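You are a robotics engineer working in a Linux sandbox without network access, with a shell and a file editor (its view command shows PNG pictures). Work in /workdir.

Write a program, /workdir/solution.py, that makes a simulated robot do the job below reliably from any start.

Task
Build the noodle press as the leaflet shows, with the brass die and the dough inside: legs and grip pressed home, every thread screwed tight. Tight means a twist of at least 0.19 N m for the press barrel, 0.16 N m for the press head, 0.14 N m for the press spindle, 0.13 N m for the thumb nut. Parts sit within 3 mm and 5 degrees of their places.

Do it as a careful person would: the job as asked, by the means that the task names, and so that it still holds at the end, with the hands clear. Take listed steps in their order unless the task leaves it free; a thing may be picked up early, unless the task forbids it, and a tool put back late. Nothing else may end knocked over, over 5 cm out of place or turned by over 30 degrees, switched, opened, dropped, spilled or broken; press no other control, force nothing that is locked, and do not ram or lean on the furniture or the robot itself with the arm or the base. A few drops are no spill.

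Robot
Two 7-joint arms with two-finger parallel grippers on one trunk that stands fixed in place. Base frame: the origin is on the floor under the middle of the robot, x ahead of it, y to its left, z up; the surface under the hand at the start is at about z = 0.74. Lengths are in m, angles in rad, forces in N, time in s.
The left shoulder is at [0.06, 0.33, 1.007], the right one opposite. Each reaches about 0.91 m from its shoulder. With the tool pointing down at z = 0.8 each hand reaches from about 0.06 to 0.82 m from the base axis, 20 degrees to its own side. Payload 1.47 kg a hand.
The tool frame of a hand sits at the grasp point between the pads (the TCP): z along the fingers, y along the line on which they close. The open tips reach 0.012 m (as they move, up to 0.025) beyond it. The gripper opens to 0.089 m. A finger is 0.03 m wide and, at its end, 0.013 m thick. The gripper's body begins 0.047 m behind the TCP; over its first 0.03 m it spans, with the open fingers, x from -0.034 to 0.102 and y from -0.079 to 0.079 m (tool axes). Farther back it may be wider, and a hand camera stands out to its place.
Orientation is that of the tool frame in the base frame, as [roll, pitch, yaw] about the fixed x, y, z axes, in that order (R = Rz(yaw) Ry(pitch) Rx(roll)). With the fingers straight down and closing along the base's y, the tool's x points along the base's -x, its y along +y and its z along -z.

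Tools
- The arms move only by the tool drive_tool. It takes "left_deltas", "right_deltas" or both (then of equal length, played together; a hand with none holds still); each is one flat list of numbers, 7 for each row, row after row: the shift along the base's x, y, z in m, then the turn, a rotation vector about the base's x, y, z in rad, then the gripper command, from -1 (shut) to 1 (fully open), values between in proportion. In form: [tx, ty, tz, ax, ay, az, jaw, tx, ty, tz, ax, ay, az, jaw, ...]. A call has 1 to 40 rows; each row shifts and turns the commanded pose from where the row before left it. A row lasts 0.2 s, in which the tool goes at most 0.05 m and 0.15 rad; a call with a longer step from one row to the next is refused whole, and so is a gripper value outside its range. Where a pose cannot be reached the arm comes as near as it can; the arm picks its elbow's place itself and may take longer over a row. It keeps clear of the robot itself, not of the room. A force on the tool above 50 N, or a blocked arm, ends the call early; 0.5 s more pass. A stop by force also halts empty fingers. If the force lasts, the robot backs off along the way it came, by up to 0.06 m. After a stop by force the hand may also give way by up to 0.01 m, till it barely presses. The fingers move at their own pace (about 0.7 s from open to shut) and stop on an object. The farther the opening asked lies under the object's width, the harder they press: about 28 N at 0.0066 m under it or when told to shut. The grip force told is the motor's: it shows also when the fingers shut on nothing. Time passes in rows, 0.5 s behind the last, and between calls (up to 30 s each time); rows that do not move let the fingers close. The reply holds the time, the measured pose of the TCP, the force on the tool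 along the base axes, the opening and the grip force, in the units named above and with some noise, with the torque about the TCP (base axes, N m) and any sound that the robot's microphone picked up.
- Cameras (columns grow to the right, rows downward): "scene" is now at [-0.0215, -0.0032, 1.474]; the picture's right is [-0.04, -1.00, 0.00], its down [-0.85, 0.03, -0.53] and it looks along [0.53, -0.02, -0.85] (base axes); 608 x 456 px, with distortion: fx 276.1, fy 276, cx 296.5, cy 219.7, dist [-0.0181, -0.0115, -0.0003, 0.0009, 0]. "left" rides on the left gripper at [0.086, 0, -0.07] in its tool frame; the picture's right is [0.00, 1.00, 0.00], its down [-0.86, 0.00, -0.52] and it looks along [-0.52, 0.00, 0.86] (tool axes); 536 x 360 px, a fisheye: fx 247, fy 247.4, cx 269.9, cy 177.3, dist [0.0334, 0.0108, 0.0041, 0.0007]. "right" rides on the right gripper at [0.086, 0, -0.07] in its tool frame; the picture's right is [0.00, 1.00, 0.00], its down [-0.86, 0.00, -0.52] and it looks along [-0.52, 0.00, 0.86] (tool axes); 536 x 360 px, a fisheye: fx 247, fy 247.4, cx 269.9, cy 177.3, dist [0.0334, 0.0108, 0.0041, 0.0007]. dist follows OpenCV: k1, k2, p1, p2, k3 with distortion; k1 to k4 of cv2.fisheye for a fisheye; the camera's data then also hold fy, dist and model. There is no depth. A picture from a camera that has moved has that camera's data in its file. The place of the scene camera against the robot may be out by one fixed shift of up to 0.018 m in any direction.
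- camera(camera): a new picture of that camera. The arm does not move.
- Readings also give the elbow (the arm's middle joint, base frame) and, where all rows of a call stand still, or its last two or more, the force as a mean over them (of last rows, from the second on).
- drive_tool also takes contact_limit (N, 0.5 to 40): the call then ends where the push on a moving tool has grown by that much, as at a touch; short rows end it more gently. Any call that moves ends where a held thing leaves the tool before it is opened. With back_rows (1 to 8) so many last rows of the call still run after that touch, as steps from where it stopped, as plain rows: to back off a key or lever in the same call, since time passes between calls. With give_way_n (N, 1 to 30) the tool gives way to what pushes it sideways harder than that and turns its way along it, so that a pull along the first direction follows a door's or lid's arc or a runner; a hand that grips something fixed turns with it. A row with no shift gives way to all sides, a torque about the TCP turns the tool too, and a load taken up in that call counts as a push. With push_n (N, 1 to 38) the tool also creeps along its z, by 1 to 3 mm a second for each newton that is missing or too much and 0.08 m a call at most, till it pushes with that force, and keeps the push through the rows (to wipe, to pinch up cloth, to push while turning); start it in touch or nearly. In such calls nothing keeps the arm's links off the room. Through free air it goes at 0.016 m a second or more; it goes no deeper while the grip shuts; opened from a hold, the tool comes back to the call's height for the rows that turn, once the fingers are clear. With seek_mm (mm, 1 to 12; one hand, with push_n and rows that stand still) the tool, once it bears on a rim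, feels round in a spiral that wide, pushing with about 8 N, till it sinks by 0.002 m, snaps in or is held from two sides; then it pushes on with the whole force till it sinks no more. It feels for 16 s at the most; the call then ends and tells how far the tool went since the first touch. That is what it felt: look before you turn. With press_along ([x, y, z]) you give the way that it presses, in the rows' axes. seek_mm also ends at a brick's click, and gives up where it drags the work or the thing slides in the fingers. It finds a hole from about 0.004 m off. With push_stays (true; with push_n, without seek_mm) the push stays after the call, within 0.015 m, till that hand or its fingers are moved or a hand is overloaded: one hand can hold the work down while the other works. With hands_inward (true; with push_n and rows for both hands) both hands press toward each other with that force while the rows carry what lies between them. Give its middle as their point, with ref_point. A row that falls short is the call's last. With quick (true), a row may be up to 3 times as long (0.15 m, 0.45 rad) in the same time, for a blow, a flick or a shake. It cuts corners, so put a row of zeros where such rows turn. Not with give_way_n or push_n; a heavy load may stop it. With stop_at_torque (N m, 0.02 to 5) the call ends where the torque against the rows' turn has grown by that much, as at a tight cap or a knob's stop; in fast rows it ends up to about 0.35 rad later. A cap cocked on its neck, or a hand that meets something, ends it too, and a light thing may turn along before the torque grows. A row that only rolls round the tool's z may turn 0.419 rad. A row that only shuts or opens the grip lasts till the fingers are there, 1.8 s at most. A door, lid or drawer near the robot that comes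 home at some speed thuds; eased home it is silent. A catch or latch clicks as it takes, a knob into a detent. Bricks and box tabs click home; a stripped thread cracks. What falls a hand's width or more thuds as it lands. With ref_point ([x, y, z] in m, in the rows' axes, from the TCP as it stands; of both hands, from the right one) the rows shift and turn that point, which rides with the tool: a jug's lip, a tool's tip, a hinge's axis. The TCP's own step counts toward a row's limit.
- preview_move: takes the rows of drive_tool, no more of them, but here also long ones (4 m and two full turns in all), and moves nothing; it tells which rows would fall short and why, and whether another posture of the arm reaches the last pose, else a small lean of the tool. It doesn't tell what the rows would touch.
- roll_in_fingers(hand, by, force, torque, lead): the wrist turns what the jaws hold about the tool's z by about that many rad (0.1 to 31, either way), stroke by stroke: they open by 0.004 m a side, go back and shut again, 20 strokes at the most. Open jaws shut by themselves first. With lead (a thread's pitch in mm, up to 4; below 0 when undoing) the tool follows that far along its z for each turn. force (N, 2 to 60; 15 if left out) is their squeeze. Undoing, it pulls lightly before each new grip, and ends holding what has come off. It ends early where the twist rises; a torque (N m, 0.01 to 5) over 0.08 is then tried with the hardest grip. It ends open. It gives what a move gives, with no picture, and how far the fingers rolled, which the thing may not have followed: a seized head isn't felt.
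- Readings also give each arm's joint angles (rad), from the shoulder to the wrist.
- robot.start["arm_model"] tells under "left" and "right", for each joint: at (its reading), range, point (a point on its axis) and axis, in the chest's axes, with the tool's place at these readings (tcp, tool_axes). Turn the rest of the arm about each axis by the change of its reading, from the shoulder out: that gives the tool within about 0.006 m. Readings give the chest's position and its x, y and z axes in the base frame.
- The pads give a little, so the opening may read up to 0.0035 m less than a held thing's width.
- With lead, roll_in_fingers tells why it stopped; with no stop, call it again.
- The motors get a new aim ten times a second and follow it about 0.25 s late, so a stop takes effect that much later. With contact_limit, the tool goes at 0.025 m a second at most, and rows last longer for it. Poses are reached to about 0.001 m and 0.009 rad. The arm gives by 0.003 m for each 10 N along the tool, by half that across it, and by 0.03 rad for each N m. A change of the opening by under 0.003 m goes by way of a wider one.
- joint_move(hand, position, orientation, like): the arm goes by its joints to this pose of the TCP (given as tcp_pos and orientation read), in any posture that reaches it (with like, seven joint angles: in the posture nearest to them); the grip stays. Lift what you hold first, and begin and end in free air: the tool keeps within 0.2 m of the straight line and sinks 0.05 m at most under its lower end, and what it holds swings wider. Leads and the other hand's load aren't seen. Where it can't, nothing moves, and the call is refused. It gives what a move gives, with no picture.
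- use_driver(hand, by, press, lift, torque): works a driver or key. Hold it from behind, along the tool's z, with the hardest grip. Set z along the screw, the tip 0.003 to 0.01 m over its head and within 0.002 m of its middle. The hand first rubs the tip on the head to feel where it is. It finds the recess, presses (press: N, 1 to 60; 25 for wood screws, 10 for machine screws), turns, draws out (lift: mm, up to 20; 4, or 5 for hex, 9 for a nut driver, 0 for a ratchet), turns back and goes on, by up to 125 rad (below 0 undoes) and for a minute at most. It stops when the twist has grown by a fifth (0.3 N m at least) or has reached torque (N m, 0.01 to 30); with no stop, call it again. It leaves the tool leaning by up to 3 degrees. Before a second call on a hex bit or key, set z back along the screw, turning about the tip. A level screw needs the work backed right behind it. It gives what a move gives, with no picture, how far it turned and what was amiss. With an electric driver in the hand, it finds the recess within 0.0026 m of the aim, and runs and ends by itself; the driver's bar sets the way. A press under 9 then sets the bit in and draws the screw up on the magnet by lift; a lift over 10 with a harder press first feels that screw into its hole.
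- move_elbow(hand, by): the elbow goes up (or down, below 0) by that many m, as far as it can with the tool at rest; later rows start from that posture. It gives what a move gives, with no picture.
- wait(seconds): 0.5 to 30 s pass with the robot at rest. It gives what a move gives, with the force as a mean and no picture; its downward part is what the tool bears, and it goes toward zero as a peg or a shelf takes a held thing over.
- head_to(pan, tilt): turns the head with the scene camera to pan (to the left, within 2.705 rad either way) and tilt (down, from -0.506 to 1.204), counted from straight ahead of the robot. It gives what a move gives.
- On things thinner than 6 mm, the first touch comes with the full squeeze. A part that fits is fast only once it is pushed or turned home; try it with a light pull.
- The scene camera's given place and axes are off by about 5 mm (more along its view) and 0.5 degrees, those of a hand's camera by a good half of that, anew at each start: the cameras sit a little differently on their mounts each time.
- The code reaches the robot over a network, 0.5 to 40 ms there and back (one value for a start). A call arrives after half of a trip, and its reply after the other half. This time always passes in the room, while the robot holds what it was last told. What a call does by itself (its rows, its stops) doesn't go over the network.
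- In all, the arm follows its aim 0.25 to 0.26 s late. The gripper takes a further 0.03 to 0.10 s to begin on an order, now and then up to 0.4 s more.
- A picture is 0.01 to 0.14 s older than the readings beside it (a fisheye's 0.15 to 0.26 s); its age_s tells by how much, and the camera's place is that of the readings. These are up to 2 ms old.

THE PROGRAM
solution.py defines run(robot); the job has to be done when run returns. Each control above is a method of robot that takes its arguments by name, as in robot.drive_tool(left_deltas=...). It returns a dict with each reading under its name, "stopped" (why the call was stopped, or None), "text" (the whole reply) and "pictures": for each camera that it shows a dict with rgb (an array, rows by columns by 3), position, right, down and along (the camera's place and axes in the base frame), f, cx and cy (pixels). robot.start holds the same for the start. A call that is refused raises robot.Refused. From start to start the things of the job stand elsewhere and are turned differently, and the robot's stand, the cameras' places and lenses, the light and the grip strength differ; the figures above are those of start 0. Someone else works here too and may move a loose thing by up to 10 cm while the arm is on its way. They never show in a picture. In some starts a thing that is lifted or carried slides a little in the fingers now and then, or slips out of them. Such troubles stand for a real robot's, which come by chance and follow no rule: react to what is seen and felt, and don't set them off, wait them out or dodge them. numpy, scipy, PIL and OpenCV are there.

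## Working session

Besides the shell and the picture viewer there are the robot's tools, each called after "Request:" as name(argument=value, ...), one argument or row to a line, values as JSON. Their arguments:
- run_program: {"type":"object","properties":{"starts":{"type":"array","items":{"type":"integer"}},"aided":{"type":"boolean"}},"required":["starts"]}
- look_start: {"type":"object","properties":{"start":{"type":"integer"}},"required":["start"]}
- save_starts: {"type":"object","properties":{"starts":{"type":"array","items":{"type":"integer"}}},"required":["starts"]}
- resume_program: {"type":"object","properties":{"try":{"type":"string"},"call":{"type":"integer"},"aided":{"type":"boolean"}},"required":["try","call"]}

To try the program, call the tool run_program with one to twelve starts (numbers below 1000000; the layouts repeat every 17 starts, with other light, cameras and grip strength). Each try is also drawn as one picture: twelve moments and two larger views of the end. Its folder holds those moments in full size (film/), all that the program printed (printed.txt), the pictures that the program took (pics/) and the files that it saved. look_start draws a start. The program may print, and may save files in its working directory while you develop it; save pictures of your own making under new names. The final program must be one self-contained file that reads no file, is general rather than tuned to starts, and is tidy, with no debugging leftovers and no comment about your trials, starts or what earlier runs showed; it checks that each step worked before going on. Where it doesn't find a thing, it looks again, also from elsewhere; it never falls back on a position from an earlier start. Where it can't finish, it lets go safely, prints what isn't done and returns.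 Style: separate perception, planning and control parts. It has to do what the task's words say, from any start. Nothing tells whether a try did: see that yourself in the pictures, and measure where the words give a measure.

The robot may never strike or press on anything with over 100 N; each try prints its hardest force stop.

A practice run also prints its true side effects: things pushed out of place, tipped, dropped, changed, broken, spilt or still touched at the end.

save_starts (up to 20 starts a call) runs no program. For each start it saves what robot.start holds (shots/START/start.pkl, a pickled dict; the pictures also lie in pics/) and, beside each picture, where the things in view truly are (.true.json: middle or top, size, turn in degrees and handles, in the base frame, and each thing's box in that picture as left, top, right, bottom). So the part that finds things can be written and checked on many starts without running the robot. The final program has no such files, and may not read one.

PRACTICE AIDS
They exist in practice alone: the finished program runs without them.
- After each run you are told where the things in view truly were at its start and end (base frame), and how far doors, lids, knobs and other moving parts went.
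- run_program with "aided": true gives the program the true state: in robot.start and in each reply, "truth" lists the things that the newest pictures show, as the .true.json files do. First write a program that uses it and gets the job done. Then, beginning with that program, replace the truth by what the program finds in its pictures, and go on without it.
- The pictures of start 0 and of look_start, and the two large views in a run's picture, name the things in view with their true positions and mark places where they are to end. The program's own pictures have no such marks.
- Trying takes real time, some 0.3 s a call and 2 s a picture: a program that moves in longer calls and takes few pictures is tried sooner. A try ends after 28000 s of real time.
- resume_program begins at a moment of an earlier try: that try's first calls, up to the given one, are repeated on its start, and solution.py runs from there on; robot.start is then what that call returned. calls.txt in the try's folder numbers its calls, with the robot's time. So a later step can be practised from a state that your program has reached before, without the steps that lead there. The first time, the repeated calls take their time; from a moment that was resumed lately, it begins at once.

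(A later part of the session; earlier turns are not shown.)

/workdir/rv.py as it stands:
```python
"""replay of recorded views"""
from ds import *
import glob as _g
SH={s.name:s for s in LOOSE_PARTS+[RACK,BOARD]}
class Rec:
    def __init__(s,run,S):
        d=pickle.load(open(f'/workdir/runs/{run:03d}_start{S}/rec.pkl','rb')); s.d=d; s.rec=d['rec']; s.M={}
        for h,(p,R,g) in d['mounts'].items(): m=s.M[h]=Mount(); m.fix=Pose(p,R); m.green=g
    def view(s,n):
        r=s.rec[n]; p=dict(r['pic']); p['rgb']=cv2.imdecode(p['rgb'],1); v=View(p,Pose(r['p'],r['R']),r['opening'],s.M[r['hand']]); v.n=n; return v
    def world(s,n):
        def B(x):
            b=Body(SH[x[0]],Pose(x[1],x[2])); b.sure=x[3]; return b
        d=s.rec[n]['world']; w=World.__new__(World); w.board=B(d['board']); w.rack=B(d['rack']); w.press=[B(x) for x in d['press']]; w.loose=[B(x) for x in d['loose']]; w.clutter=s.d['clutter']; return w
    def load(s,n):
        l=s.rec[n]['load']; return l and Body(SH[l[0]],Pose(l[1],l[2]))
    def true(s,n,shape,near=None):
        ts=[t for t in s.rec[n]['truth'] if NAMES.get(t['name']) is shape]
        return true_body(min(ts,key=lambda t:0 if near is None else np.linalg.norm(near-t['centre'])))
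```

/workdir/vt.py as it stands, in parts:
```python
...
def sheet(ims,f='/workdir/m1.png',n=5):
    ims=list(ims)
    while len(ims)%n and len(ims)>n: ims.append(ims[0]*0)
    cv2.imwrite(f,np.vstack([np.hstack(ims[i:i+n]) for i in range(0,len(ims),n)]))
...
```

```bash
cd /workdir && ls runs/033_start208 runs/033_start208/pics && cat runs/033_start208/printed.txt && wc -l src/*.py && cat src/20_vision.py
```

```text
runs/033_start208:
calls.txt
film
film.png
pics
printed.txt
solution.py

runs/033_start208/pics:
000_left.json
000_left.png
000_right.json
000_right.png
000_scene.json
000_scene.png
004_left.json
004_left.png
006_left.json
006_left.png
009_left.json
009_left.png
011_left.json
011_left.png
014_left.json
014_left.png
016_left.json
016_left.png
020_right.json
020_right.png
022_right.json
022_right.png
025_right.json
025_right.png
027_right.json
027_right.png
030_right.json
030_right.png
032_right.json
032_right.png
036_left.json
036_left.png
039_left.json
039_left.png
041_left.json
041_left.png
044_left.json
044_left.png
047_left.json
047_left.png
049_left.json
049_left.png
053_right.json
053_right.png
056_right.json
056_right.png
058_right.json
058_right.png
061_right.json
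061_right.png
064_right.json
064_right.png
066_right.json
066_right.png
Stopped: the board with its rack is not to be seen. Not in place: leg, leg, leg, dish, collar, brass die, barrel, dough, piston, head, spindle, crank, thumb nut, grip.
   102 src/00_head.py
   290 src/10_models.py
   293 src/20_vision.py
    85 src/30_table.py
   298 src/32_search.py
   196 src/34_world.py
   143 src/40_plan.py
   386 src/42_grasp.py
   168 src/50_arm.py
   474 src/60_build.py
  2435 total
# ======================================================================================
# PERCEPTION
# ======================================================================================


def tip_reach(opening):
    """How far the fingertips reach beyond the TCP at this opening."""
    return float(np.interp(opening, [0, 0.012, 0.025, 0.04, 0.055, 0.07, 0.089],
                           [0.0252, 0.0253, 0.0251, 0.0241, 0.0222, 0.0187, 0.0122]))


def finger_boxes(opening):
    """Boxes (low corner, high corner) of the fingers and the gripper's body, in the tool frame."""
    tip, inner = tip_reach(opening), opening / 2
    one_side = [((-0.0155, inner, tip - 0.046), (0.0155, inner + 0.0075, tip)),
                ((-0.009, inner, tip - 0.046), (0.009, inner + 0.013, tip - 0.008)),
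                ((-0.015, inner + 0.001, -0.06), (0.015, inner + 0.036, tip - 0.044))]
    boxes = [(np.array(low), np.array(high)) for low, high in one_side]
    boxes += [(np.array([low[0], -high[1], low[2]]), np.array([high[0], -low[1], high[2]])) for low, high in boxes]
    return boxes + [(np.array([-0.034, -0.058, -0.16]), np.array([0.036, 0.058, -0.045]))]


class Mount:
    """What is learnt about a hand camera."""

    def __init__(self):
        self.fix = Pose()       # the correction of its given pose, in its own axes
        self.green = None       # the board's colour as it shows it

    def balance(self, views):
        colours = np.vstack([view.colours()[::3, ::3].reshape(-1, 3) for view in views])
        colours = colours[(colours[:, 0] < -0.04) & (np.abs(colours[:, 1] + 0.17) < 0.2) & (colours[:, 2] > 3)]
        self.green = np.median(colours, 0)
        for _ in range(4):
            self.green = np.median(colours[(np.abs(colours - self.green) < [0.08, 0.08, 0.5]).all(1)], 0)


def lookalikes(colour):
    return next((group for group in LOOKALIKES if colour in group), {colour})


class View:
    """One picture of a hand camera."""

    def __init__(self, picture, tool, opening, mount):
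        self.rgb, self.tool, self.opening, self.mount = picture["rgb"], tool, opening, mount
        axes = np.array([picture["right"], picture["down"], picture["along"]]).T
        self.given = Pose(picture["position"], Rotation.from_matrix(axes).as_matrix())
        self.focal = np.array([picture["f"], picture["fy"]])
        self.centre = np.array([picture["cx"], picture["cy"]]) - 0.5     # pixels are counted from their middles here
        self.dist = np.array(picture["dist"])
        self.size = np.array(self.rgb.shape[1::-1])
        # Brightness and two colour differences, on a scale on which shade counts little.
        red, green, blue = np.moveaxis(np.sqrt(self.rgb.astype(np.float32) + 6), 2, 0)
        self.tone = np.dstack([0.3 * red + 0.55 * green + 0.15 * blue,
                               cv2.GaussianBlur(0.9 * (red - green), None, 0.6),
                               cv2.GaussianBlur(0.6 * ((red + green) / 2 - blue), None, 0.6)])

    @property
    def camera(self):
        return self.given @ self.mount.fix

    def _bend(self, angle):
        square = angle * angle
        k = self.dist
        return 1 + square * (k[0] + square * (k[1] + square * (k[2] + square * k[3])))

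    def project(self, points):
        local = self.camera.local(points)
        off = np.hypot(local[..., 0], local[..., 1]) + 1e-12
        angle = np.minimum(np.arctan2(off, local[..., 2]), 1.5)
        return local[..., :2] * (angle * self._bend(angle) / off)[..., None] * self.focal + self.centre

    def rays(self, pixels):
        flat = (np.asarray(pixels, float) - self.centre) / self.focal
        bent = np.linalg.norm(flat, axis=-1, keepdims=True) + 1e-12
        angle = bent
        for _ in range(8):
            angle = bent / self._bend(angle)
        return np.concatenate([flat / bent * np.sin(angle), np.cos(angle)], -1) @ self.camera.R.T

    def sees(self, points, border=4):
        """Which points lie in the picture and are not behind the hand."""
        pixels = self.project(points)
        seen = ((pixels > border) & (pixels < self.size - 1 - border)).all(-1)
        seen &= np.linalg.norm((pixels - self.centre) / self.focal, axis=-1) < 1.08
        eye = self.tool.local(self.camera.p)
        ways = self.tool.local(points) - eye
        ways[np.abs(ways) < 1e-9] = 1e-9
        for low, high in finger_boxes(self.opening):
            a, b = (low - 0.0007 - eye) / ways, (high + 0.0007 - eye) / ways
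            enter, leave = np.minimum(a, b).max(-1), np.maximum(a, b).min(-1)
            seen &= ~((enter < leave) & (enter < 1) & (leave > 0))
        return seen

    def open_pixels(self):
        """1 where the picture shows the room, 0 where it shows the hand or the lens's rim."""
        pixels = np.stack(np.meshgrid(*[np.arange(1.5, size, 4) for size in self.size]), -1)
        seen = self.sees(self.camera.p + self.rays(pixels), 0).astype(np.float32)
        return cv2.resize(cv2.erode(seen, np.ones((3, 3))), tuple(self.size), interpolation=cv2.INTER_NEAREST)

    def colours(self):
        logs = np.log(cv2.GaussianBlur(self.rgb.astype(np.float32), None, 0.5) + 8)
        return np.dstack([logs[..., 0] - logs[..., 1], logs[..., 2] - logs[..., 1], logs.mean(2)])

    def chances(self):
        planes = np.moveaxis(self.colours() - self.mount.green, 2, 0).astype(np.float32)

        def density(share, means, spreads):
            squares = sum(((plane - mean) / spread) ** 2 for plane, mean, spread in zip(planes, means, spreads))
            return share / math.prod(spreads) * np.exp(-0.5 * squares)

        likelihoods = {name: sum(density(row[0], row[1:4], row[4:]) for row in rows) for name, rows in COLOURS.items()}
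        chances = {}
        for colour, own in likelihoods.items():
            rivals = sum(value for name, value in likelihoods.items() if name not in lookalikes(colour))
            chances[colour] = np.round(255 * own / (own + rivals + 1e-3)).astype(np.uint8)
        return chances

    def chance(self, colour):
        """For each pixel, the chance that it shows this material rather than one that looks different."""
        return self.chances[colour].astype(np.float32) / 255

    @staticmethod
    def sample(image, pixels, border=cv2.BORDER_REPLICATE):
        pixels = pixels.astype(np.float32)
        return cv2.remap(image, pixels[..., 0], pixels[..., 1], cv2.INTER_LINEAR, borderMode=border)


class Body:
    """A part at a pose."""

    def __init__(self, shape, pose, covers=()):
        self.shape, self.pose = shape, pose
        self.covers = list(covers)      # other bodies that may hide some of it
        self.support = 0.0              # how well the pictures' edges bear the pose out, 0 to 1
        self.shown = 0.0                # how much of its outline they showed
        self.sure = False               # whether the way it lies is beyond doubt
        self.threaded = False           # whether its thread has been turned in

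    @property
    def middle(self):
        return self.pose.apply(self.shape.middle)

    @property
    def top(self):
        return self.pose.apply([0, 0, self.shape.height])

    def points(self):
        return self.pose.apply(self.shape.surface())

    def visible(self, view, local):
        """Which of these points of the part the view shows."""
        points = self.pose.apply(local)
        seen = view.sees(points)
        eye = view.camera.p
        for body in [self] + self.covers:
            if seen.any():
                seen[seen] = ~body.shape.hides(body.pose.local(points[seen]), body.pose.local(eye))
        return seen

    def outline(self, view, coarse=1):
        """The points, tangents and weights of the edges that the view shows, in the part's frame."""
        points, tangents, weights, flanks = self.shape.samples(coarse)
        eye = self.pose.local(view.camera.p)
        x, y, radius, height, slope = flanks.T
        cos = (radius + slope * (eye[2] - height)) / (np.hypot(eye[0] - x, eye[1] - y) + 1e-9)
        grazed = np.abs(cos) < 0.98
        x, y, radius, height, slope, cos = (column[grazed] for column in (x, y, radius, height, slope, cos))
        for side in (-1, 1):
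            angle = np.arctan2(eye[1] - y, eye[0] - x) + side * np.arccos(cos)
            out = np.c_[np.cos(angle), np.sin(angle)]
            points = np.vstack([points, np.c_[x + radius * out[:, 0], y + radius * out[:, 1], height]])
            tangents = np.vstack([tangents, unit(np.c_[slope[:, None] * out, np.ones(len(x))])])
            weights = np.r_[weights, np.ones(len(x))]
        seen = self.visible(view, points)
        return points[seen], tangents[seen], weights[seen]


EDGE_LEVEL = 0.16       # a step in tone per pixel that counts as half an edge


def edge_strength(step):
    return step ** 2 / (step ** 2 + EDGE_LEVEL ** 2)


class Match:
    """The picture's edges next to a body's outline."""

    def __init__(self, view, body, outline, reach):
        local, tangents, weights = outline
        self.points = body.pose.apply(local)
        pixels = view.project(self.points)
        step = 1e-4
        slopes = (view.project(self.points[:, None] + step * np.eye(3)) - pixels[:, None]) / step
        along = np.einsum("nk,nkp->np", tangents @ body.pose.R.T, slopes)
        length = np.linalg.norm(along, axis=1) * body.shape.spacing
        along = unit(along)
        normals = np.c_[-along[:, 1], along[:, 0]]
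        self.slopes = np.einsum("nkp,np->nk", slopes, normals)     # pixels across the edge for a shift in space
        self.weights = weights * np.minimum(length, 3.0) / 3.0

        offsets = np.arange(-2.5 * reach - 1.5, 2.5 * reach + 1.6, 0.5)
        across = pixels[:, None] + offsets[:, None] * normals[:, None]
        tone = sum(view.sample(view.tone, across + side * along[:, None]) for side in (-1, 0, 1)) / 3
        steps = np.linalg.norm(tone[:, 3:] - tone[:, :-3], axis=2) / 1.5
        before, here, after = steps[:, :-2], steps[:, 1:-1], steps[:, 2:]
        peaks = (here >= before) & (here > after)
        where = offsets[1:-4] + 0.75 + 0.25 * (before - after) / np.minimum(before - 2 * here + after, -1e-6) * peaks
        strength = peaks * edge_strength(here)
        odds = strength * (0.5 + np.sqrt(here)) * np.exp(-0.5 * (where / reach) ** 2)
        total = odds.sum(1)
        self.offsets = (odds * where).sum(1) / (total + 1e-9)
        self.trust = total / (total + 0.35)
        self.agreement = (strength * np.exp(-0.5 * (where / 0.8) ** 2)).max(1)


def stiffness(shift, spin, axes=np.eye(3)):
    """The weight matrix that ties a pose to its guess, from the spreads expected along and about these axes."""
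    basis = np.kron(np.eye(2), axes)
    return basis @ np.diag(1 / np.r_[shift, spin] ** 2) @ basis.T


STANDING = stiffness([0.02, 0.02, 1e-5], [1e-4, 1e-4, 0.3])
TURNING = stiffness([0.0004, 0.0004, 0.0005], [1e-4, 1e-4, 0.5])
PROPPED = stiffness([0.005, 0.005, 1e-4], [0.02, 0.02, 0.02])
FREE = stiffness([0.01, 0.01, 0.005], [0.3, 0.3, 0.3])
MOUNT_TIE = stiffness([0.004] * 3, [0.006] * 3)


def refine(jobs, reaches=(4, 3, 2, 1.5, 1, 1, 0.8), mounts=(), coarse=1):
    """Fits poses, and camera mounts if given, to the pictures' edges, which are sought so many pixels far.

    A job is (bodies, views, tie): the bodies move as one, and the tie holds the first near the pose it came with.
    """
    guesses = [(bodies[0].middle, bodies[0].pose.R) for bodies, _, _ in jobs]
    size = 6 * (len(jobs) + len(mounts))
    outlines = {}
    for round_, reach in enumerate(reaches):
        matrix, pull = np.zeros((size, size)), np.zeros(size)
        for i, ((bodies, views, tie), (guessed, R)) in enumerate(zip(jobs, guesses)):
            own, middle = np.arange(6 * i, 6 * i + 6), bodies[0].middle
            matrix[np.ix_(own, own)] += tie
            pull[own] += tie @ np.r_[guessed - middle, rotvec(R @ bodies[0].pose.R.T)]
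            for body in bodies:
                agreed = body.shown = 0.0
                for view in views:
                    if round_ % 3 == 0:
                        outlines[body, view] = body.outline(view, coarse)
                    if len(outlines[body, view][0]) < 4:
                        continue
                    match = Match(view, body, outlines[body, view], reach)
                    agreed += match.weights @ match.agreement
                    body.shown += match.weights.sum()
                    rows, columns = np.c_[match.slopes, np.cross(match.points - middle, match.slopes)], own
                    if view.mount in mounts:
                        camera, j = view.camera, len(jobs) + mounts.index(view.mount)
                        rows = np.c_[rows, -match.slopes @ camera.R,
                                     -np.cross(match.points - camera.p, match.slopes) @ camera.R]
                        columns = np.r_[own, np.arange(6 * j, 6 * j + 6)]
                    weights = match.weights * match.trust / max(0.6, reach / 2) ** 2
                    matrix[np.ix_(columns, columns)] += rows.T @ (rows * weights[:, None])
                    pull[columns] += rows.T @ (weights * match.offsets)
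                body.support = agreed / (body.shown + 3.0)
        for j, mount in enumerate(mounts, len(jobs)):
            matrix[6 * j:6 * j + 6, 6 * j:6 * j + 6] += MOUNT_TIE
            pull[6 * j:6 * j + 6] -= MOUNT_TIE @ np.r_[mount.fix.p, rotvec(mount.fix.R)]
        steps = np.linalg.solve(matrix, pull).reshape(-1, 6)
        for (bodies, _, _), step in zip(jobs, steps):
            middle, axis = bodies[0].middle, bodies[0].pose.axis
            if not bodies[0].shape.period:
                step[3:] -= axis * (step[3:] @ axis)
            for body in bodies:
                body.pose = body.pose.turned(turn(step[3:]), middle).shifted(step[:3])
        for mount, step in zip(mounts, steps[len(jobs):]):
            mount.fix = mount.fix @ Pose(step[:3], turn(step[3:]))


def best_fit(body, poses, views, tie, reaches=(2, 1.5, 1, 0.8), coarse=1):
    """Fits the body from each of these poses; gives the fit that the edges bear out best."""
    tries = [Body(body.shape, pose, body.covers) for pose in poses]
    for attempt in tries:
        refine([([attempt], views, tie)], reaches, coarse=coarse)
    return max(tries, key=lambda attempt: attempt.support)


def spun(pose, period, count):
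    """So many poses, turned about the part's axis by even shares of a period."""
    return [pose @ Pose(R=yaw_turn(period * i / count)) for i in range(count)]
```

```bash
cd /workdir && cat src/30_table.py && cat vt.py && cat g15.py
```

```text
TABLE = 0.74


def level_grid(low, high, cell, height):
    """Points on a level; rows run along x and columns along y."""
    x, y = np.meshgrid(np.arange(low[0], high[0], cell), np.arange(low[1], high[1], cell), indexing="ij")
    return np.dstack([x, y, np.full(x.shape, height)])


def nearest_views(views, point, count=6):
    """The nearest of the views that show a point."""
    showing = [view for view in views if view.sees(point[None])[0]]
    return sorted(showing, key=lambda view: np.linalg.norm(view.camera.p - point))[:count]


def colour_map(views, colours, points):
    """How much of the views that show these points show one of these colours there."""
    total = weight = 0.0
    for view in views:
        pixels = view.project(points)
        steep = unit(view.camera.p - points)[..., 2] ** 2
        seen = view.sample(view.open_pixels, pixels, cv2.BORDER_CONSTANT) * steep
        total = total + seen * sum(view.sample(view.chance(colour), pixels) for colour in colours)
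        weight = weight + seen
    return total / (weight + 0.1)


def fit_slab(shape, views, points, mask, foot):
    """The body of a long box whose top face is the largest patch of the mask."""
    labels, count = ndimage.label(ndimage.binary_opening(mask, iterations=2))
    if not count:
        return None
    patch = points[labels == 1 + np.bincount(labels.ravel())[1:].argmax()][:, :2]
    centre, sides, degrees = cv2.minAreaRect((patch / MM).astype(np.float32))
    if abs(max(sides) * MM / (2 * shape.high[1]) - 1) > 0.25:
        return None
    yaw = wrap(math.radians(degrees + 90 * (sides[0] > sides[1])), math.pi)
    body = Body(shape, Pose([centre[0] * MM, centre[1] * MM, foot], yaw_turn(yaw)))
    refine([([body], views, STANDING)], reaches=(4, 4, 3, 3, 2, 1.5, 1))
    return body


def find_board(views):
    points = level_grid((0.1, -0.75), (0.95, 0.8), 0.004, TABLE + BOARD.height)
    return fit_slab(BOARD, views, points, colour_map(views, ("green", "leaf"), points) > 0.4, TABLE)


def find_rack(views, board):
    points = board.pose.apply(level_grid(BOARD.low, BOARD.high, 0.003, BOARD.height + RACK.height))
    mask = ndimage.binary_closing(colour_map(views, ("brown", "table"), points) > 0.55, iterations=3)
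    return fit_slab(RACK, views, points, mask, board.top[2])


def find_base(views, board):
    """The base, told by its red rim, which stays in sight round whatever stands on it."""
    cell = 0.003
    points = board.pose.apply(level_grid(BOARD.low, BOARD.high, cell, BOARD.height + BASE_PLATE))
    beyond = np.hypot(*np.mgrid[-36:37, -36:37]) * cell - BASE.high[0]
    rim = -np.sign(beyond) * (np.abs(beyond) < 0.012)
    redness = colour_map(views, ("red",), points)
    scores = cv2.filter2D(redness, -1, rim / np.sum(rim > 0), borderType=cv2.BORDER_CONSTANT)
    if scores.max() < 0.3:
        return None
    base = Body(BASE, Pose([*points.reshape(-1, 3)[scores.argmax(), :2], board.top[2]]))
    views = nearest_views(views, base.middle)
    refine([([base], views, STANDING)], (2.5, 2, 1.5, 1), coarse=2)
    sockets = best_fit(Body(SOCKETS, base.pose), spun(base.pose, BASE.period, 30), views[:4], TURNING, (2.5, 2, 1.5, 1))
    return best_fit(base, [Pose(base.pose.p, yaw_turn(sockets.pose.yaw))], views, STANDING)


def find_clutter(views, board):
    """Points on the outer faces of what stands round the board: the leaflet behind it and the tray beside it."""
    cell, faces = 0.008, []
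    local = level_grid((-0.3, -0.6), (0.5, 0.7), cell, 0.0)
    points = board.pose.apply(local)
    behind = (local[..., 0] > BOARD.high[0]) & (local[..., 1] > BOARD.low[1] - 0.02)
    for colours, where, height, slope in ((("white",), behind, 0.28, 2.7), (("blue",), local[..., 0] < 1, 0.08, 8.0)):
        mask = ndimage.binary_closing((colour_map(views, colours, points) > 0.5) & where, iterations=3)
        mask = ndimage.binary_opening(ndimage.binary_fill_holes(mask), iterations=3)
        tops = np.minimum(ndimage.distance_transform_edt(mask) * cell * slope, height)
        lows = ndimage.minimum_filter(tops, 3)
        faces += [points[mask] + (lows + share * (tops - lows))[mask][:, None] * UP for share in (0.1, 0.4, 0.7, 1.0)]
    return np.vstack(faces)


"""dev tools on top of the sources"""
import glob,json,pickle,re,sys,time
exec(''.join(open(f).read() for f in sorted(glob.glob('/workdir/src/[0-3]*.py'))))
np.set_printoptions(precision=4,suppress=True,linewidth=160)
DOWN=np.array([[-1.,0,0],[0,1,0],[0,0,-1]])
CAMPOSE=Pose([0.086,0,-0.07],np.array([[0,1,0],[-0.8558,0,-0.5173],[-0.5173,0,0.8558]]).T)
def loadview(f,mount,opening=0.089):
    f=f[:-4] if f.endswith('.png') else f
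    p=json.load(open(f+'.json')); p['rgb']=cv2.imread(f+'.png')[:,:,::-1].copy()
    v=View(p,Pose(),opening,mount); v.tool=v.given@CAMPOSE.inverse(); v.name=f; return v
def overlay(v,bodies,centre=None,half=None,size=400,gain=1.3,draw=True):
    b=bodies[0]; c=v.project(b.middle if centre is None else np.array(centre))
    if half is None:
        pp=v.project(b.points()); half=max(12,np.abs(pp-c).max()*1.15)
    s=size/(2*half)
    M=np.array([[-s,0,size/2+s*c[0]],[0,-s,size/2+s*c[1]]])
    im=cv2.warpAffine(np.clip(v.rgb[:,:,::-1]*gain,0,255).astype(np.uint8),M,(size,size),flags=cv2.INTER_CUBIC)
    for b in bodies if draw else ():
        pts=b.outline(v)[0]
        for q in v.project(b.pose.apply(pts))@M[:,:2].T+M[:,2]:
            cv2.circle(im,(int(q[0]*16),int(q[1]*16)),12,(255,0,255),-1,cv2.LINE_AA,4)
    return im
def sheet(ims,f='/workdir/m1.png',n=5):
    ims=list(ims)
    while len(ims)%n and len(ims)>n: ims.append(ims[0]*0)
    cv2.imwrite(f,np.vstack([np.hstack(ims[i:i+n]) for i in range(0,len(ims),n)]))
def tune(pairs,reach=1.2):
    """per circle: suggested radius and height changes from the residuals of (body,view) pairs"""
    acc={}
    sh=pairs[0][0].shape
    names=[]
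    for si,so in enumerate(sh.solids):
        if isinstance(so,Lathe): names+=[(f'L({r*1e3:.1f},{z*1e3:.1f})',so.at) for (r,z),w in zip(so.outline,so.weights) if w]
        else: names+=[(None,None)]*12
    fl=sh.samples()[4]
    for b,v in pairs:
        o=b.outline(v)
        if len(o[0])<4: continue
        m=Match(v,b,o,reach); sl=m.slopes@b.pose.R
        for i,n in enumerate(m.numbers):
            if n>=0:
                key,at=names[n]
                if key is None: continue
            else: at=fl[-1-n,:2]; key=f'F r={fl[-1-n,2]*1e3:.0f} z~{round(fl[-1-n,3]*100)*10}'
            rad=unit(o[0][i,:2]-at)
            acc.setdefault(key,[]).append((sl[i,:2]@rad,sl[i,2],m.offsets[i],m.trust[i],m.agreement[i]))
    for k,a in acc.items():
        a=np.array(a); J=a[:,:2]*1e-3; w=a[:,3]
        if k[0]=='F': J[:,1]=0
        x=np.linalg.solve(J.T@(J*w[:,None])+np.eye(2)*0.5,J.T@(w*a[:,2]))
        print(f'   {k:20s} n={len(a):4d} dr={x[0]:+.2f} dz={x[1]:+.2f} agree={a[:,4].mean():.2f}')
from rv import *
from multiprocessing import Pool
def job(a):
    R=Rec(*a); vs=[]
    for m in R.M.values(): m.fix=Pose()
    for n,r in enumerate(R.rec):
        if r['world']: break
        vs.append(R.view(n))
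    t0=time.time(); w=World(vs); old=R.world(n)
    d=[min([np.linalg.norm(o.middle-b.middle) for b in w.bodies if b.shape is o.shape]+[9]) for o in old.bodies]
    return '%d n%d/%d d%.1f sure %d/%d tilt%.0f %.0fs'%(a[1],len(w.bodies),len(old.bodies),max(d)*1e3,sum(b.sure for b in w.loose),sum(b.sure for b in old.loose),math.degrees(max(b.pose.tilt for b in w.loose)),time.time()-t0)
jobs=[(int(d[5:8]),int(d.split('start')[1])) for d in sorted(glob.glob('runs/0[23]*_start*')) if glob.glob(d+'/rec.pkl') and int(d[5:8])>=int(sys.argv[1])]
with Pool(2,maxtasksperchild=1) as p:
    for o in p.imap(job,jobs): print(o,end='; ',flush=True)
```

```bash
cd /workdir && cat src/10_models.py | sed -n 150,290p && cat src/34_world.py
```

```text
            spacing = self.spacing * coarse
            edges = [edge for solid in self.solids for edge in solid.edges(spacing)]
            points, tangents, weights = (np.concatenate(column) for column in zip(*edges))
            free = ~self.inside(points)
            flanks = np.array([row for solid in self.solids for row in solid.flanks(spacing)]).reshape(-1, 5)
            self._samples[coarse] = points[free], tangents[free], weights[free], flanks[:0] if self.mirror else flanks
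        return self._samples[coarse]

    def surface(self):
        """Points all over the part."""
        if "surface" not in self._samples:
            patches = [patch for solid in self.solids for patch in solid.surface(2 * self.spacing)]
            points, normals = (np.concatenate(column) for column in zip(*patches))
            free = ~self.inside(points + normals * MM)
            self._samples["surface"] = points[free]
        return self._samples["surface"]

    def coloured(self):
        """Points that fill the silhouette in which the part shows its colour."""
        return self.surface() * [1, 1, 0] + self.height * UP if self.mirror else self.surface()

    def hides(self, points, eye, skip=1.0 * MM):
        """Which points, in the part's frame, its solid hides from the eye."""
        ways = unit(eye - points)
        with np.errstate(divide="ignore", invalid="ignore"):
            near, far = np.sort([(self.low - points) / ways, (self.high - points) / ways], axis=0)
        enter = np.maximum(np.nanmax(near, 1), skip)
        leave = np.minimum(np.nanmin(far, 1), np.linalg.norm(eye - points, axis=1))
        hidden, through = np.zeros(len(points), bool), leave > enter
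        if through.any():
            lengths = (leave - enter)[through]
            shares = np.linspace(0, 1, int(np.clip(lengths.max() / (1.2 * MM), 4, 70)), dtype=np.float32)
            steps = (enter[through, None] + lengths[:, None] * shares).astype(np.float32)
            rays = points[through, None].astype(np.float32) + steps[..., None] * ways[through, None].astype(np.float32)
            hidden[through] = self.inside(rays).any(1)
        return hidden


THIRDS = [i * 2 * math.pi / 3 for i in range(3)]
LEG_CIRCLE = 71.8
LEG_PLACES = [(LEG_CIRCLE * math.cos(a), LEG_CIRCLE * math.sin(a)) for a in THIRDS]
CRANK_ARM = 61.0
CUP = [(0, 0), (22.5, 0.1, 1), (23.2, 1), (23.2, 18, 1), (21.7, 18.1, 1), (21.5, 2.8, 0.3), (0, 2.8)]
SOCKET = [(5.4, 8), (11.4, 8), (11.4, 9, 0.4), (10.6, 25.8, 1), (5.4, 25.6, 1.5)]

SOCKETS = Shape("sockets", "red", [Lathe(SOCKET, at) for at in LEG_PLACES], THIRDS[1])
BASE = Shape("base", "red", [
    Lathe([(0, 0), (92, 0.5, 0.3), (92, 8, 1), (46, 8.6, 0.4), (46, 13, 0.6), (43, 13.2, 1), (43, 8, 0.4),
           (0, 8)]), *SOCKETS.solids], THIRDS[1])
BASE_PLATE = 8 * MM     # the thickness of its plate
LEG = Shape("leg", "brass", [Lathe([
    (0, 0), (5, 0, 1), (5, 15), (9.5, 15, 1), (9.5, 17.5, 0.3), (7.9, 24), (7.9, 65), (9.2, 70), (9.2, 74.9, 1.5),
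    (3.8, 74.9, 0.5), (3.8, 86), (2.2, 89.7, 1), (0, 89.7)])])
DISH = Shape("dish", "steel", [Lathe([(0, 0), (41.4, 0), (53, 25.5, 1), (50.8, 25.5), (41, 3.2, 0.5), (0, 2)])],
             mirror=True)
COLLAR = Shape("collar", "brass", [
    Lathe([(19.4, 0, 0.5), (33.8, 0, 0.5), (34, 8, 1), (26.8, 8, 0.3), (26.6, 17, 1), (24.5, 17, 1), (24.5, 7.5, 0.3),
           (19.4, 7.5, 1)]),
    *[Block((31, -5.8, 0), (63, 5.8, 7.3), a, weight=0.7) for a in THIRDS],
    *[Lathe([(4.6, 0, 0.3), (11, 0, 0.5), (11, 8, 1), (4.6, 8, 1.5)], at) for at in LEG_PLACES]], THIRDS[1])
DIE = Shape("brass die", "brass", [Lathe(CUP)])
STEEL_DIE = Shape("steel die", "steel", [Lathe(CUP)], mirror=True)
BARREL = Shape("barrel", "brass", [Lathe([
    (28, 0, 1), (30.8, 0, 1), (31, 12, 1), (27.2, 15.3, 0.5), (26.3, 65), (26.7, 66), (26.7, 74.9, 1), (24.6, 75, 1),
    (24.3, 9.5, 0.5), (28, 9.5)])])
DOUGH = Shape("dough", "white", [Lathe([(0, 0), (17, 0.4, 1), (19.7, 3), (19.7, 36), (17.7, 39.4, 1), (0, 40)])])
PISTON = Shape("piston", "brass", [Lathe([
    (0, 0), (21.4, 0), (22.9, 2.2, 0.7), (23.3, 10.6, 1), (7.7, 13, 0.5), (7.8, 27.3, 1), (6, 28), (0, 28)])])
HEAD = Shape("head", "brass", [Lathe([
    (28, 0, 1), (30.6, 0, 1), (30.2, 15, 1), (16.1, 17, 0.5), (15.9, 35.3, 1), (6.6, 35.1, 1), (6.4, 11, 1),
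    (28, 11)])])
SPINDLE = Shape("spindle", "steel", [
    Lathe([(0, 0), (4.6, 0, 0.5), (5.9, 1), (5.9, 56.9), (14, 56.9, 1), (14, 71, 1), (2.9, 71), (2.9, 92), (2, 92.9, 1),
           (0, 93)]),
    Block((-4.3, -4.3, 71), (4.3, 4.3, 81))], math.pi / 2)
CRANK = Shape("crank", "brass", [
    Block((-10.9, -10.9, 0), (10.9, 10.9, 10.8)), Block((10, -5.7, 0), (68.5, 5.7, 10.7)),
    Block((-4.9, -4.9, 0), (4.9, 4.9, 10.8), hole=True),
    Lathe([(0, 9), (3.8, 9), (3.8, 11, 0.5), (3.8, 26), (2.9, 29.2, 1), (0, 29.2)], (CRANK_ARM, 0))], 2 * math.pi)
NUT = Shape("thumb nut", "black", [Lathe([
    (3.1, 0, 0.5), (8.5, 0, 1), (8.5, 3.3), (12.7, 3.3, 1), (13, 16, 1), (3.1, 16.1, 1)])])
GRIP = Shape("grip", "wood", [Lathe([
    (4, 0, 1), (9, 0, 1), (11.3, 24, 0.3), (9.9, 29), (7, 33.1, 0.6), (0, 33.1), (0, 19), (4, 19)])])
RACK = Shape("rack", "brown", [Block((-30, -135, 0), (30, 135, 30))], math.pi)
RACK_HOLES = 15 * MM     # the height of the floors of its holes
BOARD = Shape("board", "green", [Block((-175, -430, 0), (175, 430, 10), weight=0.4)], math.pi)
LOOSE_PARTS = [BASE, DISH, COLLAR, LEG, LEG, LEG, BARREL, HEAD, PISTON, DIE, CRANK, DOUGH, STEEL_DIE, SPINDLE, NUT,
               GRIP]


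class Step:
    """A step of the leaflet: a part goes to its seat on a parent. Places and heights are in mm.

    entry: the height over the seat at which the two first overlap.
    rest: the height over the seat at which the part is let go, or at which its thread begins.
    joint: "laid", "let in" (it sinks the rest of the way by itself), "pressed" or "screwed".
    """

    def __init__(self, shape, parent, seat, entry, joint="laid", rest=0.0, pitch=0.0, twist=0.0):
        self.shape, self.parent, self.joint = shape, parent, joint
        self.seat, self.entry, self.rest = Pose(np.array(seat) * MM), entry * MM, rest * MM
        self.pitch, self.twist = pitch, twist


STEPS = [
    *[Step(LEG, BASE, (*place, 12), 14, "pressed") for place in LEG_PLACES],
    Step(DISH, BASE, (0, 0, 9.6), 4),
    Step(COLLAR, BASE, (0, 0, 86.5), 15),
    Step(DIE, COLLAR, (0, 0, 7.5), 10),
    Step(BARREL, COLLAR, (0, 0, 8), 18, "screwed", rest=6, pitch=3, twist=0.19),
    Step(DOUGH, BARREL, (0, 0, 3.5), 72, "let in", rest=46),
    Step(PISTON, BARREL, (0, 0, 43.5), 32, "let in", rest=15),
    Step(HEAD, BARREL, (0, 0, 65), 10, "screwed", rest=5, pitch=3, twist=0.16),
    Step(SPINDLE, HEAD, (0, 0, 7), 28.5, "screwed", rest=12, pitch=1.75, twist=0.14),
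    Step(CRANK, SPINDLE, (0, 0, 71.5), 21.5),
    Step(NUT, SPINDLE, (0, 0, 82.5), 10.5, "screwed", rest=6.5, pitch=1, twist=0.13),
    Step(GRIP, CRANK, (CRANK_ARM, 0, 11), 18, "pressed"),
]

# Each material's colours against the board's green, as a mixture of normal spreads. A row holds the share, then the
# means and the spreads of: log of red over green, log of blue over green, log of brightness.
COLOURS = {
    "green": [(0.93, 0.0, 0.0, 0.0, 0.04, 0.03, 0.14), (0.07, 0.06, -0.02, -0.4, 0.06, 0.06, 0.35)],
    "leaf": [(1.0, -0.07, -0.45, -0.05, 0.06, 0.14, 0.2)],
    "table": [(0.66, 0.42, -0.19, 0.33, 0.04, 0.04, 0.14), (0.34, 0.37, -0.1, 0.45, 0.05, 0.04, 0.16)],
    "brown": [(0.5, 0.45, -0.14, 0.0, 0.05, 0.05, 0.16), (0.5, 0.52, -0.23, -0.1, 0.04, 0.06, 0.27)],
    "wood": [(0.55, 0.53, -0.41, -0.38, 0.06, 0.08, 0.3), (0.45, 0.48, -0.27, 0.15, 0.06, 0.07, 0.18)],
    "red": [(0.54, 0.89, 0.02, -0.09, 0.13, 0.05, 0.22), (0.46, 0.68, 0.08, 0.15, 0.12, 0.05, 0.17)],
    "brass": [(0.33, 0.41, -0.67, 0.15, 0.06, 0.11, 0.23), (0.27, 0.32, -0.47, 0.44, 0.07, 0.13, 0.32),
              (0.15, 0.6, -1.24, -0.7, 0.08, 0.28, 0.2), (0.15, 0.49, -0.87, -0.31, 0.08, 0.17, 0.2),
              (0.1, 0.3, -0.85, -0.7, 0.1, 0.3, 0.25)],
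    "steel": [(0.7, 0.22, 0.05, 0.44, 0.045, 0.05, 0.22), (0.15, 0.18, 0.0, -0.05, 0.06, 0.06, 0.26),
              (0.15, 0.16, 0.11, 0.99, 0.05, 0.04, 0.24)],
    "white": [(0.65, 0.2, 0.06, 0.93, 0.04, 0.04, 0.18), (0.35, 0.2, 0.0, 0.35, 0.045, 0.05, 0.28)],
    "black": [(0.7, 0.19, 0.1, -0.2, 0.05, 0.05, 0.25), (0.3, 0.14, 0.04, -0.85, 0.09, 0.06, 0.4)],
    "blue": [(1.0, -0.6, 0.4, 0.1, 0.35, 0.15, 0.4)],
    "other": [(1.0, 0.3, -0.2, 0.0, 0.5, 0.7, 0.9)],
}
LOOKALIKES = [{"steel", "white", "black"}, {"wood", "brown"}]


IN_PLACE = stiffness([0.00015, 0.00015, 0.004], [0.02, 0.02, 0.1])
ON_PARENT = stiffness([0.0007, 0.0007, 1e-5], [1e-4, 1e-4, 0.05])
AS_GRASPED = stiffness([0.001] * 3, [0.01] * 3)
LOOSELY_FITTED = (DISH, DIE, DOUGH, PISTON, CRANK, GRIP)      # these do not tell where the press stands
CRANK_DROOP = 0.17      # until the nut is on, the crank hangs askew on its square


class Trouble(Exception):
    """Something did not go as planned."""


class World:
    """What is known of the table and the things on it."""

    def __init__(self, views):
        """Reads a survey of the table."""
        for mount in {view.mount for view in views}:
            mount.balance([view for view in views if view.mount is mount])
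        self.board = find_board(views)
        self.rack = self.board and find_rack(views, self.board)
        if not self.rack:
            raise Trouble("the board with its rack is not to be seen")
        self.clutter = find_clutter(views, self.board)
        self.press, self.loose = [self.find_base(views)], []
        self.calibrate(views, (3, 3, 2, 1.5, 1, 1))
        self.loose = self.search(views).find(self.missing(), steepest=math.pi / 2)

    @property
    def bodies(self):
        return [self.rack] + self.press + self.loose

    def fitted(self, shape):
        return next(body for body in self.press if body.shape is shape)

    def loose_parts(self, shape):
        return [body for body in self.loose if body.shape is shape]

    def missing(self):
        shapes = list(LOOSE_PARTS)
        for body in self.press + self.loose:
            shapes.remove(body.shape)
        return shapes

    def on_board(self, points, margin=0.0):
        return (np.abs(self.board.pose.local(points)[..., :2]) < BOARD.high[:2] - margin).all(-1)

    def find_base(self, views):
        base = find_base(views, self.board)
        if not base:
            raise Trouble("the base is not to be seen")
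        return base

    def search(self, views, without=(), near=None):
        return Search(views, self.board, self.clutter, [body for body in self.bodies if body not in without], near)

    def cover(self, bodies, extra=()):
        """Tells these bodies what may hide them."""
        for body in bodies:
            body.covers = [other for other in self.bodies + list(extra)
                           if other is not body and np.linalg.norm(other.middle - body.middle) < 0.25]

    def calibrate(self, views, reaches=(2.5, 2, 1.5, 1, 1, 0.8, 0.8)):
        """Fits the cameras' mounts together with the places of the things that stand upright."""
        mounts = list(dict.fromkeys(view.mount for view in views))
        standing = [body for body in self.bodies if body.pose.tilt < 0.02]
        self.cover(standing)
        refine([([body], views, STANDING) for body in [self.board] + standing], reaches, mounts)

    def confirm(self, body, views):
        """Whether a loose part still lies about where it was; its pose is measured anew."""
        search, standing = self.search(views, [body]), abs(body.pose.axis[2]) > math.cos(0.02)
        starts = nudged(body) + [standing and search.guess(body.shape, body.middle, 0.01, [body.pose.R])[1]]
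        rating, seen = max((search.sharpen(start, STANDING if standing else PROPPED) for start in starts if start),
                           key=lambda pair: pair[0] + pair[1].support)
        there = (rating > 0.33 and seen.support > 0.42 and np.linalg.norm(seen.middle - body.middle) < 0.012
                 and not (body.shape is DIE and reversed_die(seen, views)))
        if there:
            body.pose, body.support = seen.pose, seen.support
        return there

    def revise(self, views):
        """After a new survey: finds the press, and the loose parts that are no longer where they were."""
        if not self.locate_press(views):
            self.find_press(views)
        self.loose = [body for body in self.loose if body.sure and self.confirm(body, views)]
        self.loose += self.search(views).find(self.missing())

    def find_near(self, shape, views, place):
        """Looks for a part in close views of a place, and for those of its neighbours that have gone from theirs."""
        gone = [body for body in self.loose
                if np.linalg.norm(body.middle - place) < 0.1 and not (body.sure and self.confirm(body, views))]
        found = self.search(views, gone, place).find([shape] + [body.shape for body in gone])
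        shapes = [body.shape for body in found]
        for body in gone:
            body.sure = False
            if body.shape in shapes:
                shapes.remove(body.shape)
                self.loose.remove(body)
        for body in found:
            body.sure = np.linalg.norm(body.middle - place) < 0.1
        self.loose += found
        return shape in shapes

    def locate_press(self, views, held=()):
        """Measures where the press stands; false, with nothing changed, if it is not about where it was."""
        frame = [body for body in self.press if body.shape not in LOOSELY_FITTED]
        copies = [Body(body.shape, body.pose) for body in frame]
        self.cover(frame, held)
        for copy, body in zip(copies, frame):
            copy.covers = body.covers
        refine([(copies, views, STANDING)], (2.5, 2, 1.5, 1, 1, 0.8))
        frame[0].support = sum(copy.support * copy.shown for copy in copies) / sum(copy.shown + 1 for copy in copies)
        there = frame[0].support > 0.4 and np.linalg.norm(copies[0].pose.p - frame[0].pose.p) < 0.005
        if there:
            self.move_press(copies[0].pose)
        return there

    def move_press(self, pose):
        old = self.press[0].pose
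        change = Pose([*pose.p[:2], old.p[2]], yaw_turn(pose.yaw)) @ Pose(old.p, yaw_turn(old.yaw)).inverse()
        for body in self.press:
            body.pose = change @ body.pose

    def find_press(self, views):
        """Looks for the base anew; of its three like turns, takes the one at which the parts on it show."""
        old, found = self.press[0].pose, self.find_base(views).pose
        yaw = old.yaw + wrap(found.yaw - old.yaw, BASE.period)
        options = []
        for third in THIRDS:
            self.move_press(Pose(found.p, yaw_turn(yaw + third)))
            self.locate_press(views)
            self.cover(self.press)
            refine([(self.press, views, STANDING)], (0.8,))
            options.append((sum(body.support for body in self.press) + 0.2 * (third == 0), self.press[0].pose))
        self.move_press(max(options, key=lambda option: option[0])[1])

    def seat_of(self, step, views=(), held=()):
        """The pose at which a step's part is to end, measured on its parent in these views."""
        parent = Body(step.parent, self.fitted(step.parent).pose)
        if views:
            self.cover([self.fitted(step.parent)], held)
            parent.covers = self.fitted(step.parent).covers
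            refine([([parent], views, ON_PARENT)], (1.5, 1, 0.8))
        return parent.pose @ step.seat

    def measure_turn(self, body, views, offsets):
        """Measures how a part of the press is turned about its axis, starting from these offsets."""
        self.cover([body])
        seen = best_fit(body, [body.pose @ Pose(R=yaw_turn(offset)) for offset in offsets], views, TURNING)
        body.pose = Pose(body.pose.p, yaw_turn(seen.pose.yaw))

    def measure_dish(self, views):
        """The dish as the views show it, in its ring or knocked out of it."""
        dish = self.fitted(DISH)
        self.cover([dish])
        seated = best_fit(dish, [dish.pose], views, PROPPED)
        if seated.support > 0.6:
            return seated
        shifts = level_grid((-0.04, -0.04), (0.041, 0.041), 0.01, 0.003).reshape(-1, 3)
        knocked = best_fit(dish, map(dish.pose.shifted, shifts), views, FREE, (4, 3, 2, 1.5, 1, 0.8))
        return knocked if knocked.support > seated.support + 0.1 else seated

    def measure_fitted(self, body, step, views):
        """The part as the views show it at or over its seat."""
        self.cover([body])
        start = body.pose @ Pose(R=turn([0, CRANK_DROOP * (body.shape is CRANK), 0]))
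        heights = np.arange(0, min(step.entry, 0.02) + 0.003, 0.005)
        tries = [Body(body.shape, start.raised(height), body.covers) for height in heights]
        for attempt in tries:
            refine([([attempt], views, FREE if body.shape is DISH else IN_PLACE)], (3, 2, 1.5, 1, 1, 0.8))
        tries[0].support += 0.04
        return max(tries, key=lambda attempt: attempt.support)


def measure_grip(body, grip, view, keen):
    """How a part sits in the fingers, whose pads leave it free only in their plane.

    One view tells this less well than the grasp did, so only a clear slide counts; with keen, half as much does.
    """
    tool, play = view.tool, 0.06 if body.shape is DISH else 0.01
    tie = stiffness([0.001, 0.0005, 0.002], [play, 0.04, play], tool.R)

    def slid(across, along, angle):
        return tool @ grip.turned(turn([0, angle, 0]), np.array([0, 0, 0.015])).shifted([across, 0, along])

    seen = best_fit(body, [tool @ grip], [view], AS_GRASPED, (1.5, 1, 0.8))
    for slides in [(0, 0, 0)], itertools.product((-0.004, 0, 0.004), (0, 0.005, 0.01), (-0.2, 0, 0.2)):
        other = best_fit(body, itertools.starmap(slid, slides), [view], tie, (4, 3, 2, 1.5, 1, 0.8))
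        seen = other if other.support > seen.support + 0.08 else seen
        if seen.support > 0.55:
            break
    measured = tool.inverse() @ seen.pose
    changes = np.r_[(measured.p - grip.p) / [0.0036, 0.0025, 0.003], rotvec(measured.R @ grip.R.T) / 0.125]
    return measured if np.abs(changes).max() > (0.5 if keen else 1) and seen.support > 0.35 else grip
```

```bash
cd /workdir && export OMP_NUM_THREADS=1 OPENBLAS_NUM_THREADS=1 && cat > h1.py <<'E'
from vt import *
fs=sorted(glob.glob('runs/033_start208/pics/0*_[lr]*.png'))
fs=[f for f in fs if '000_' not in f][:12]
sheet([cv2.resize(cv2.imread(f),(402,270)) for f in fs],n=4)
E
python3 h1.py
```

```text
(no output)
```

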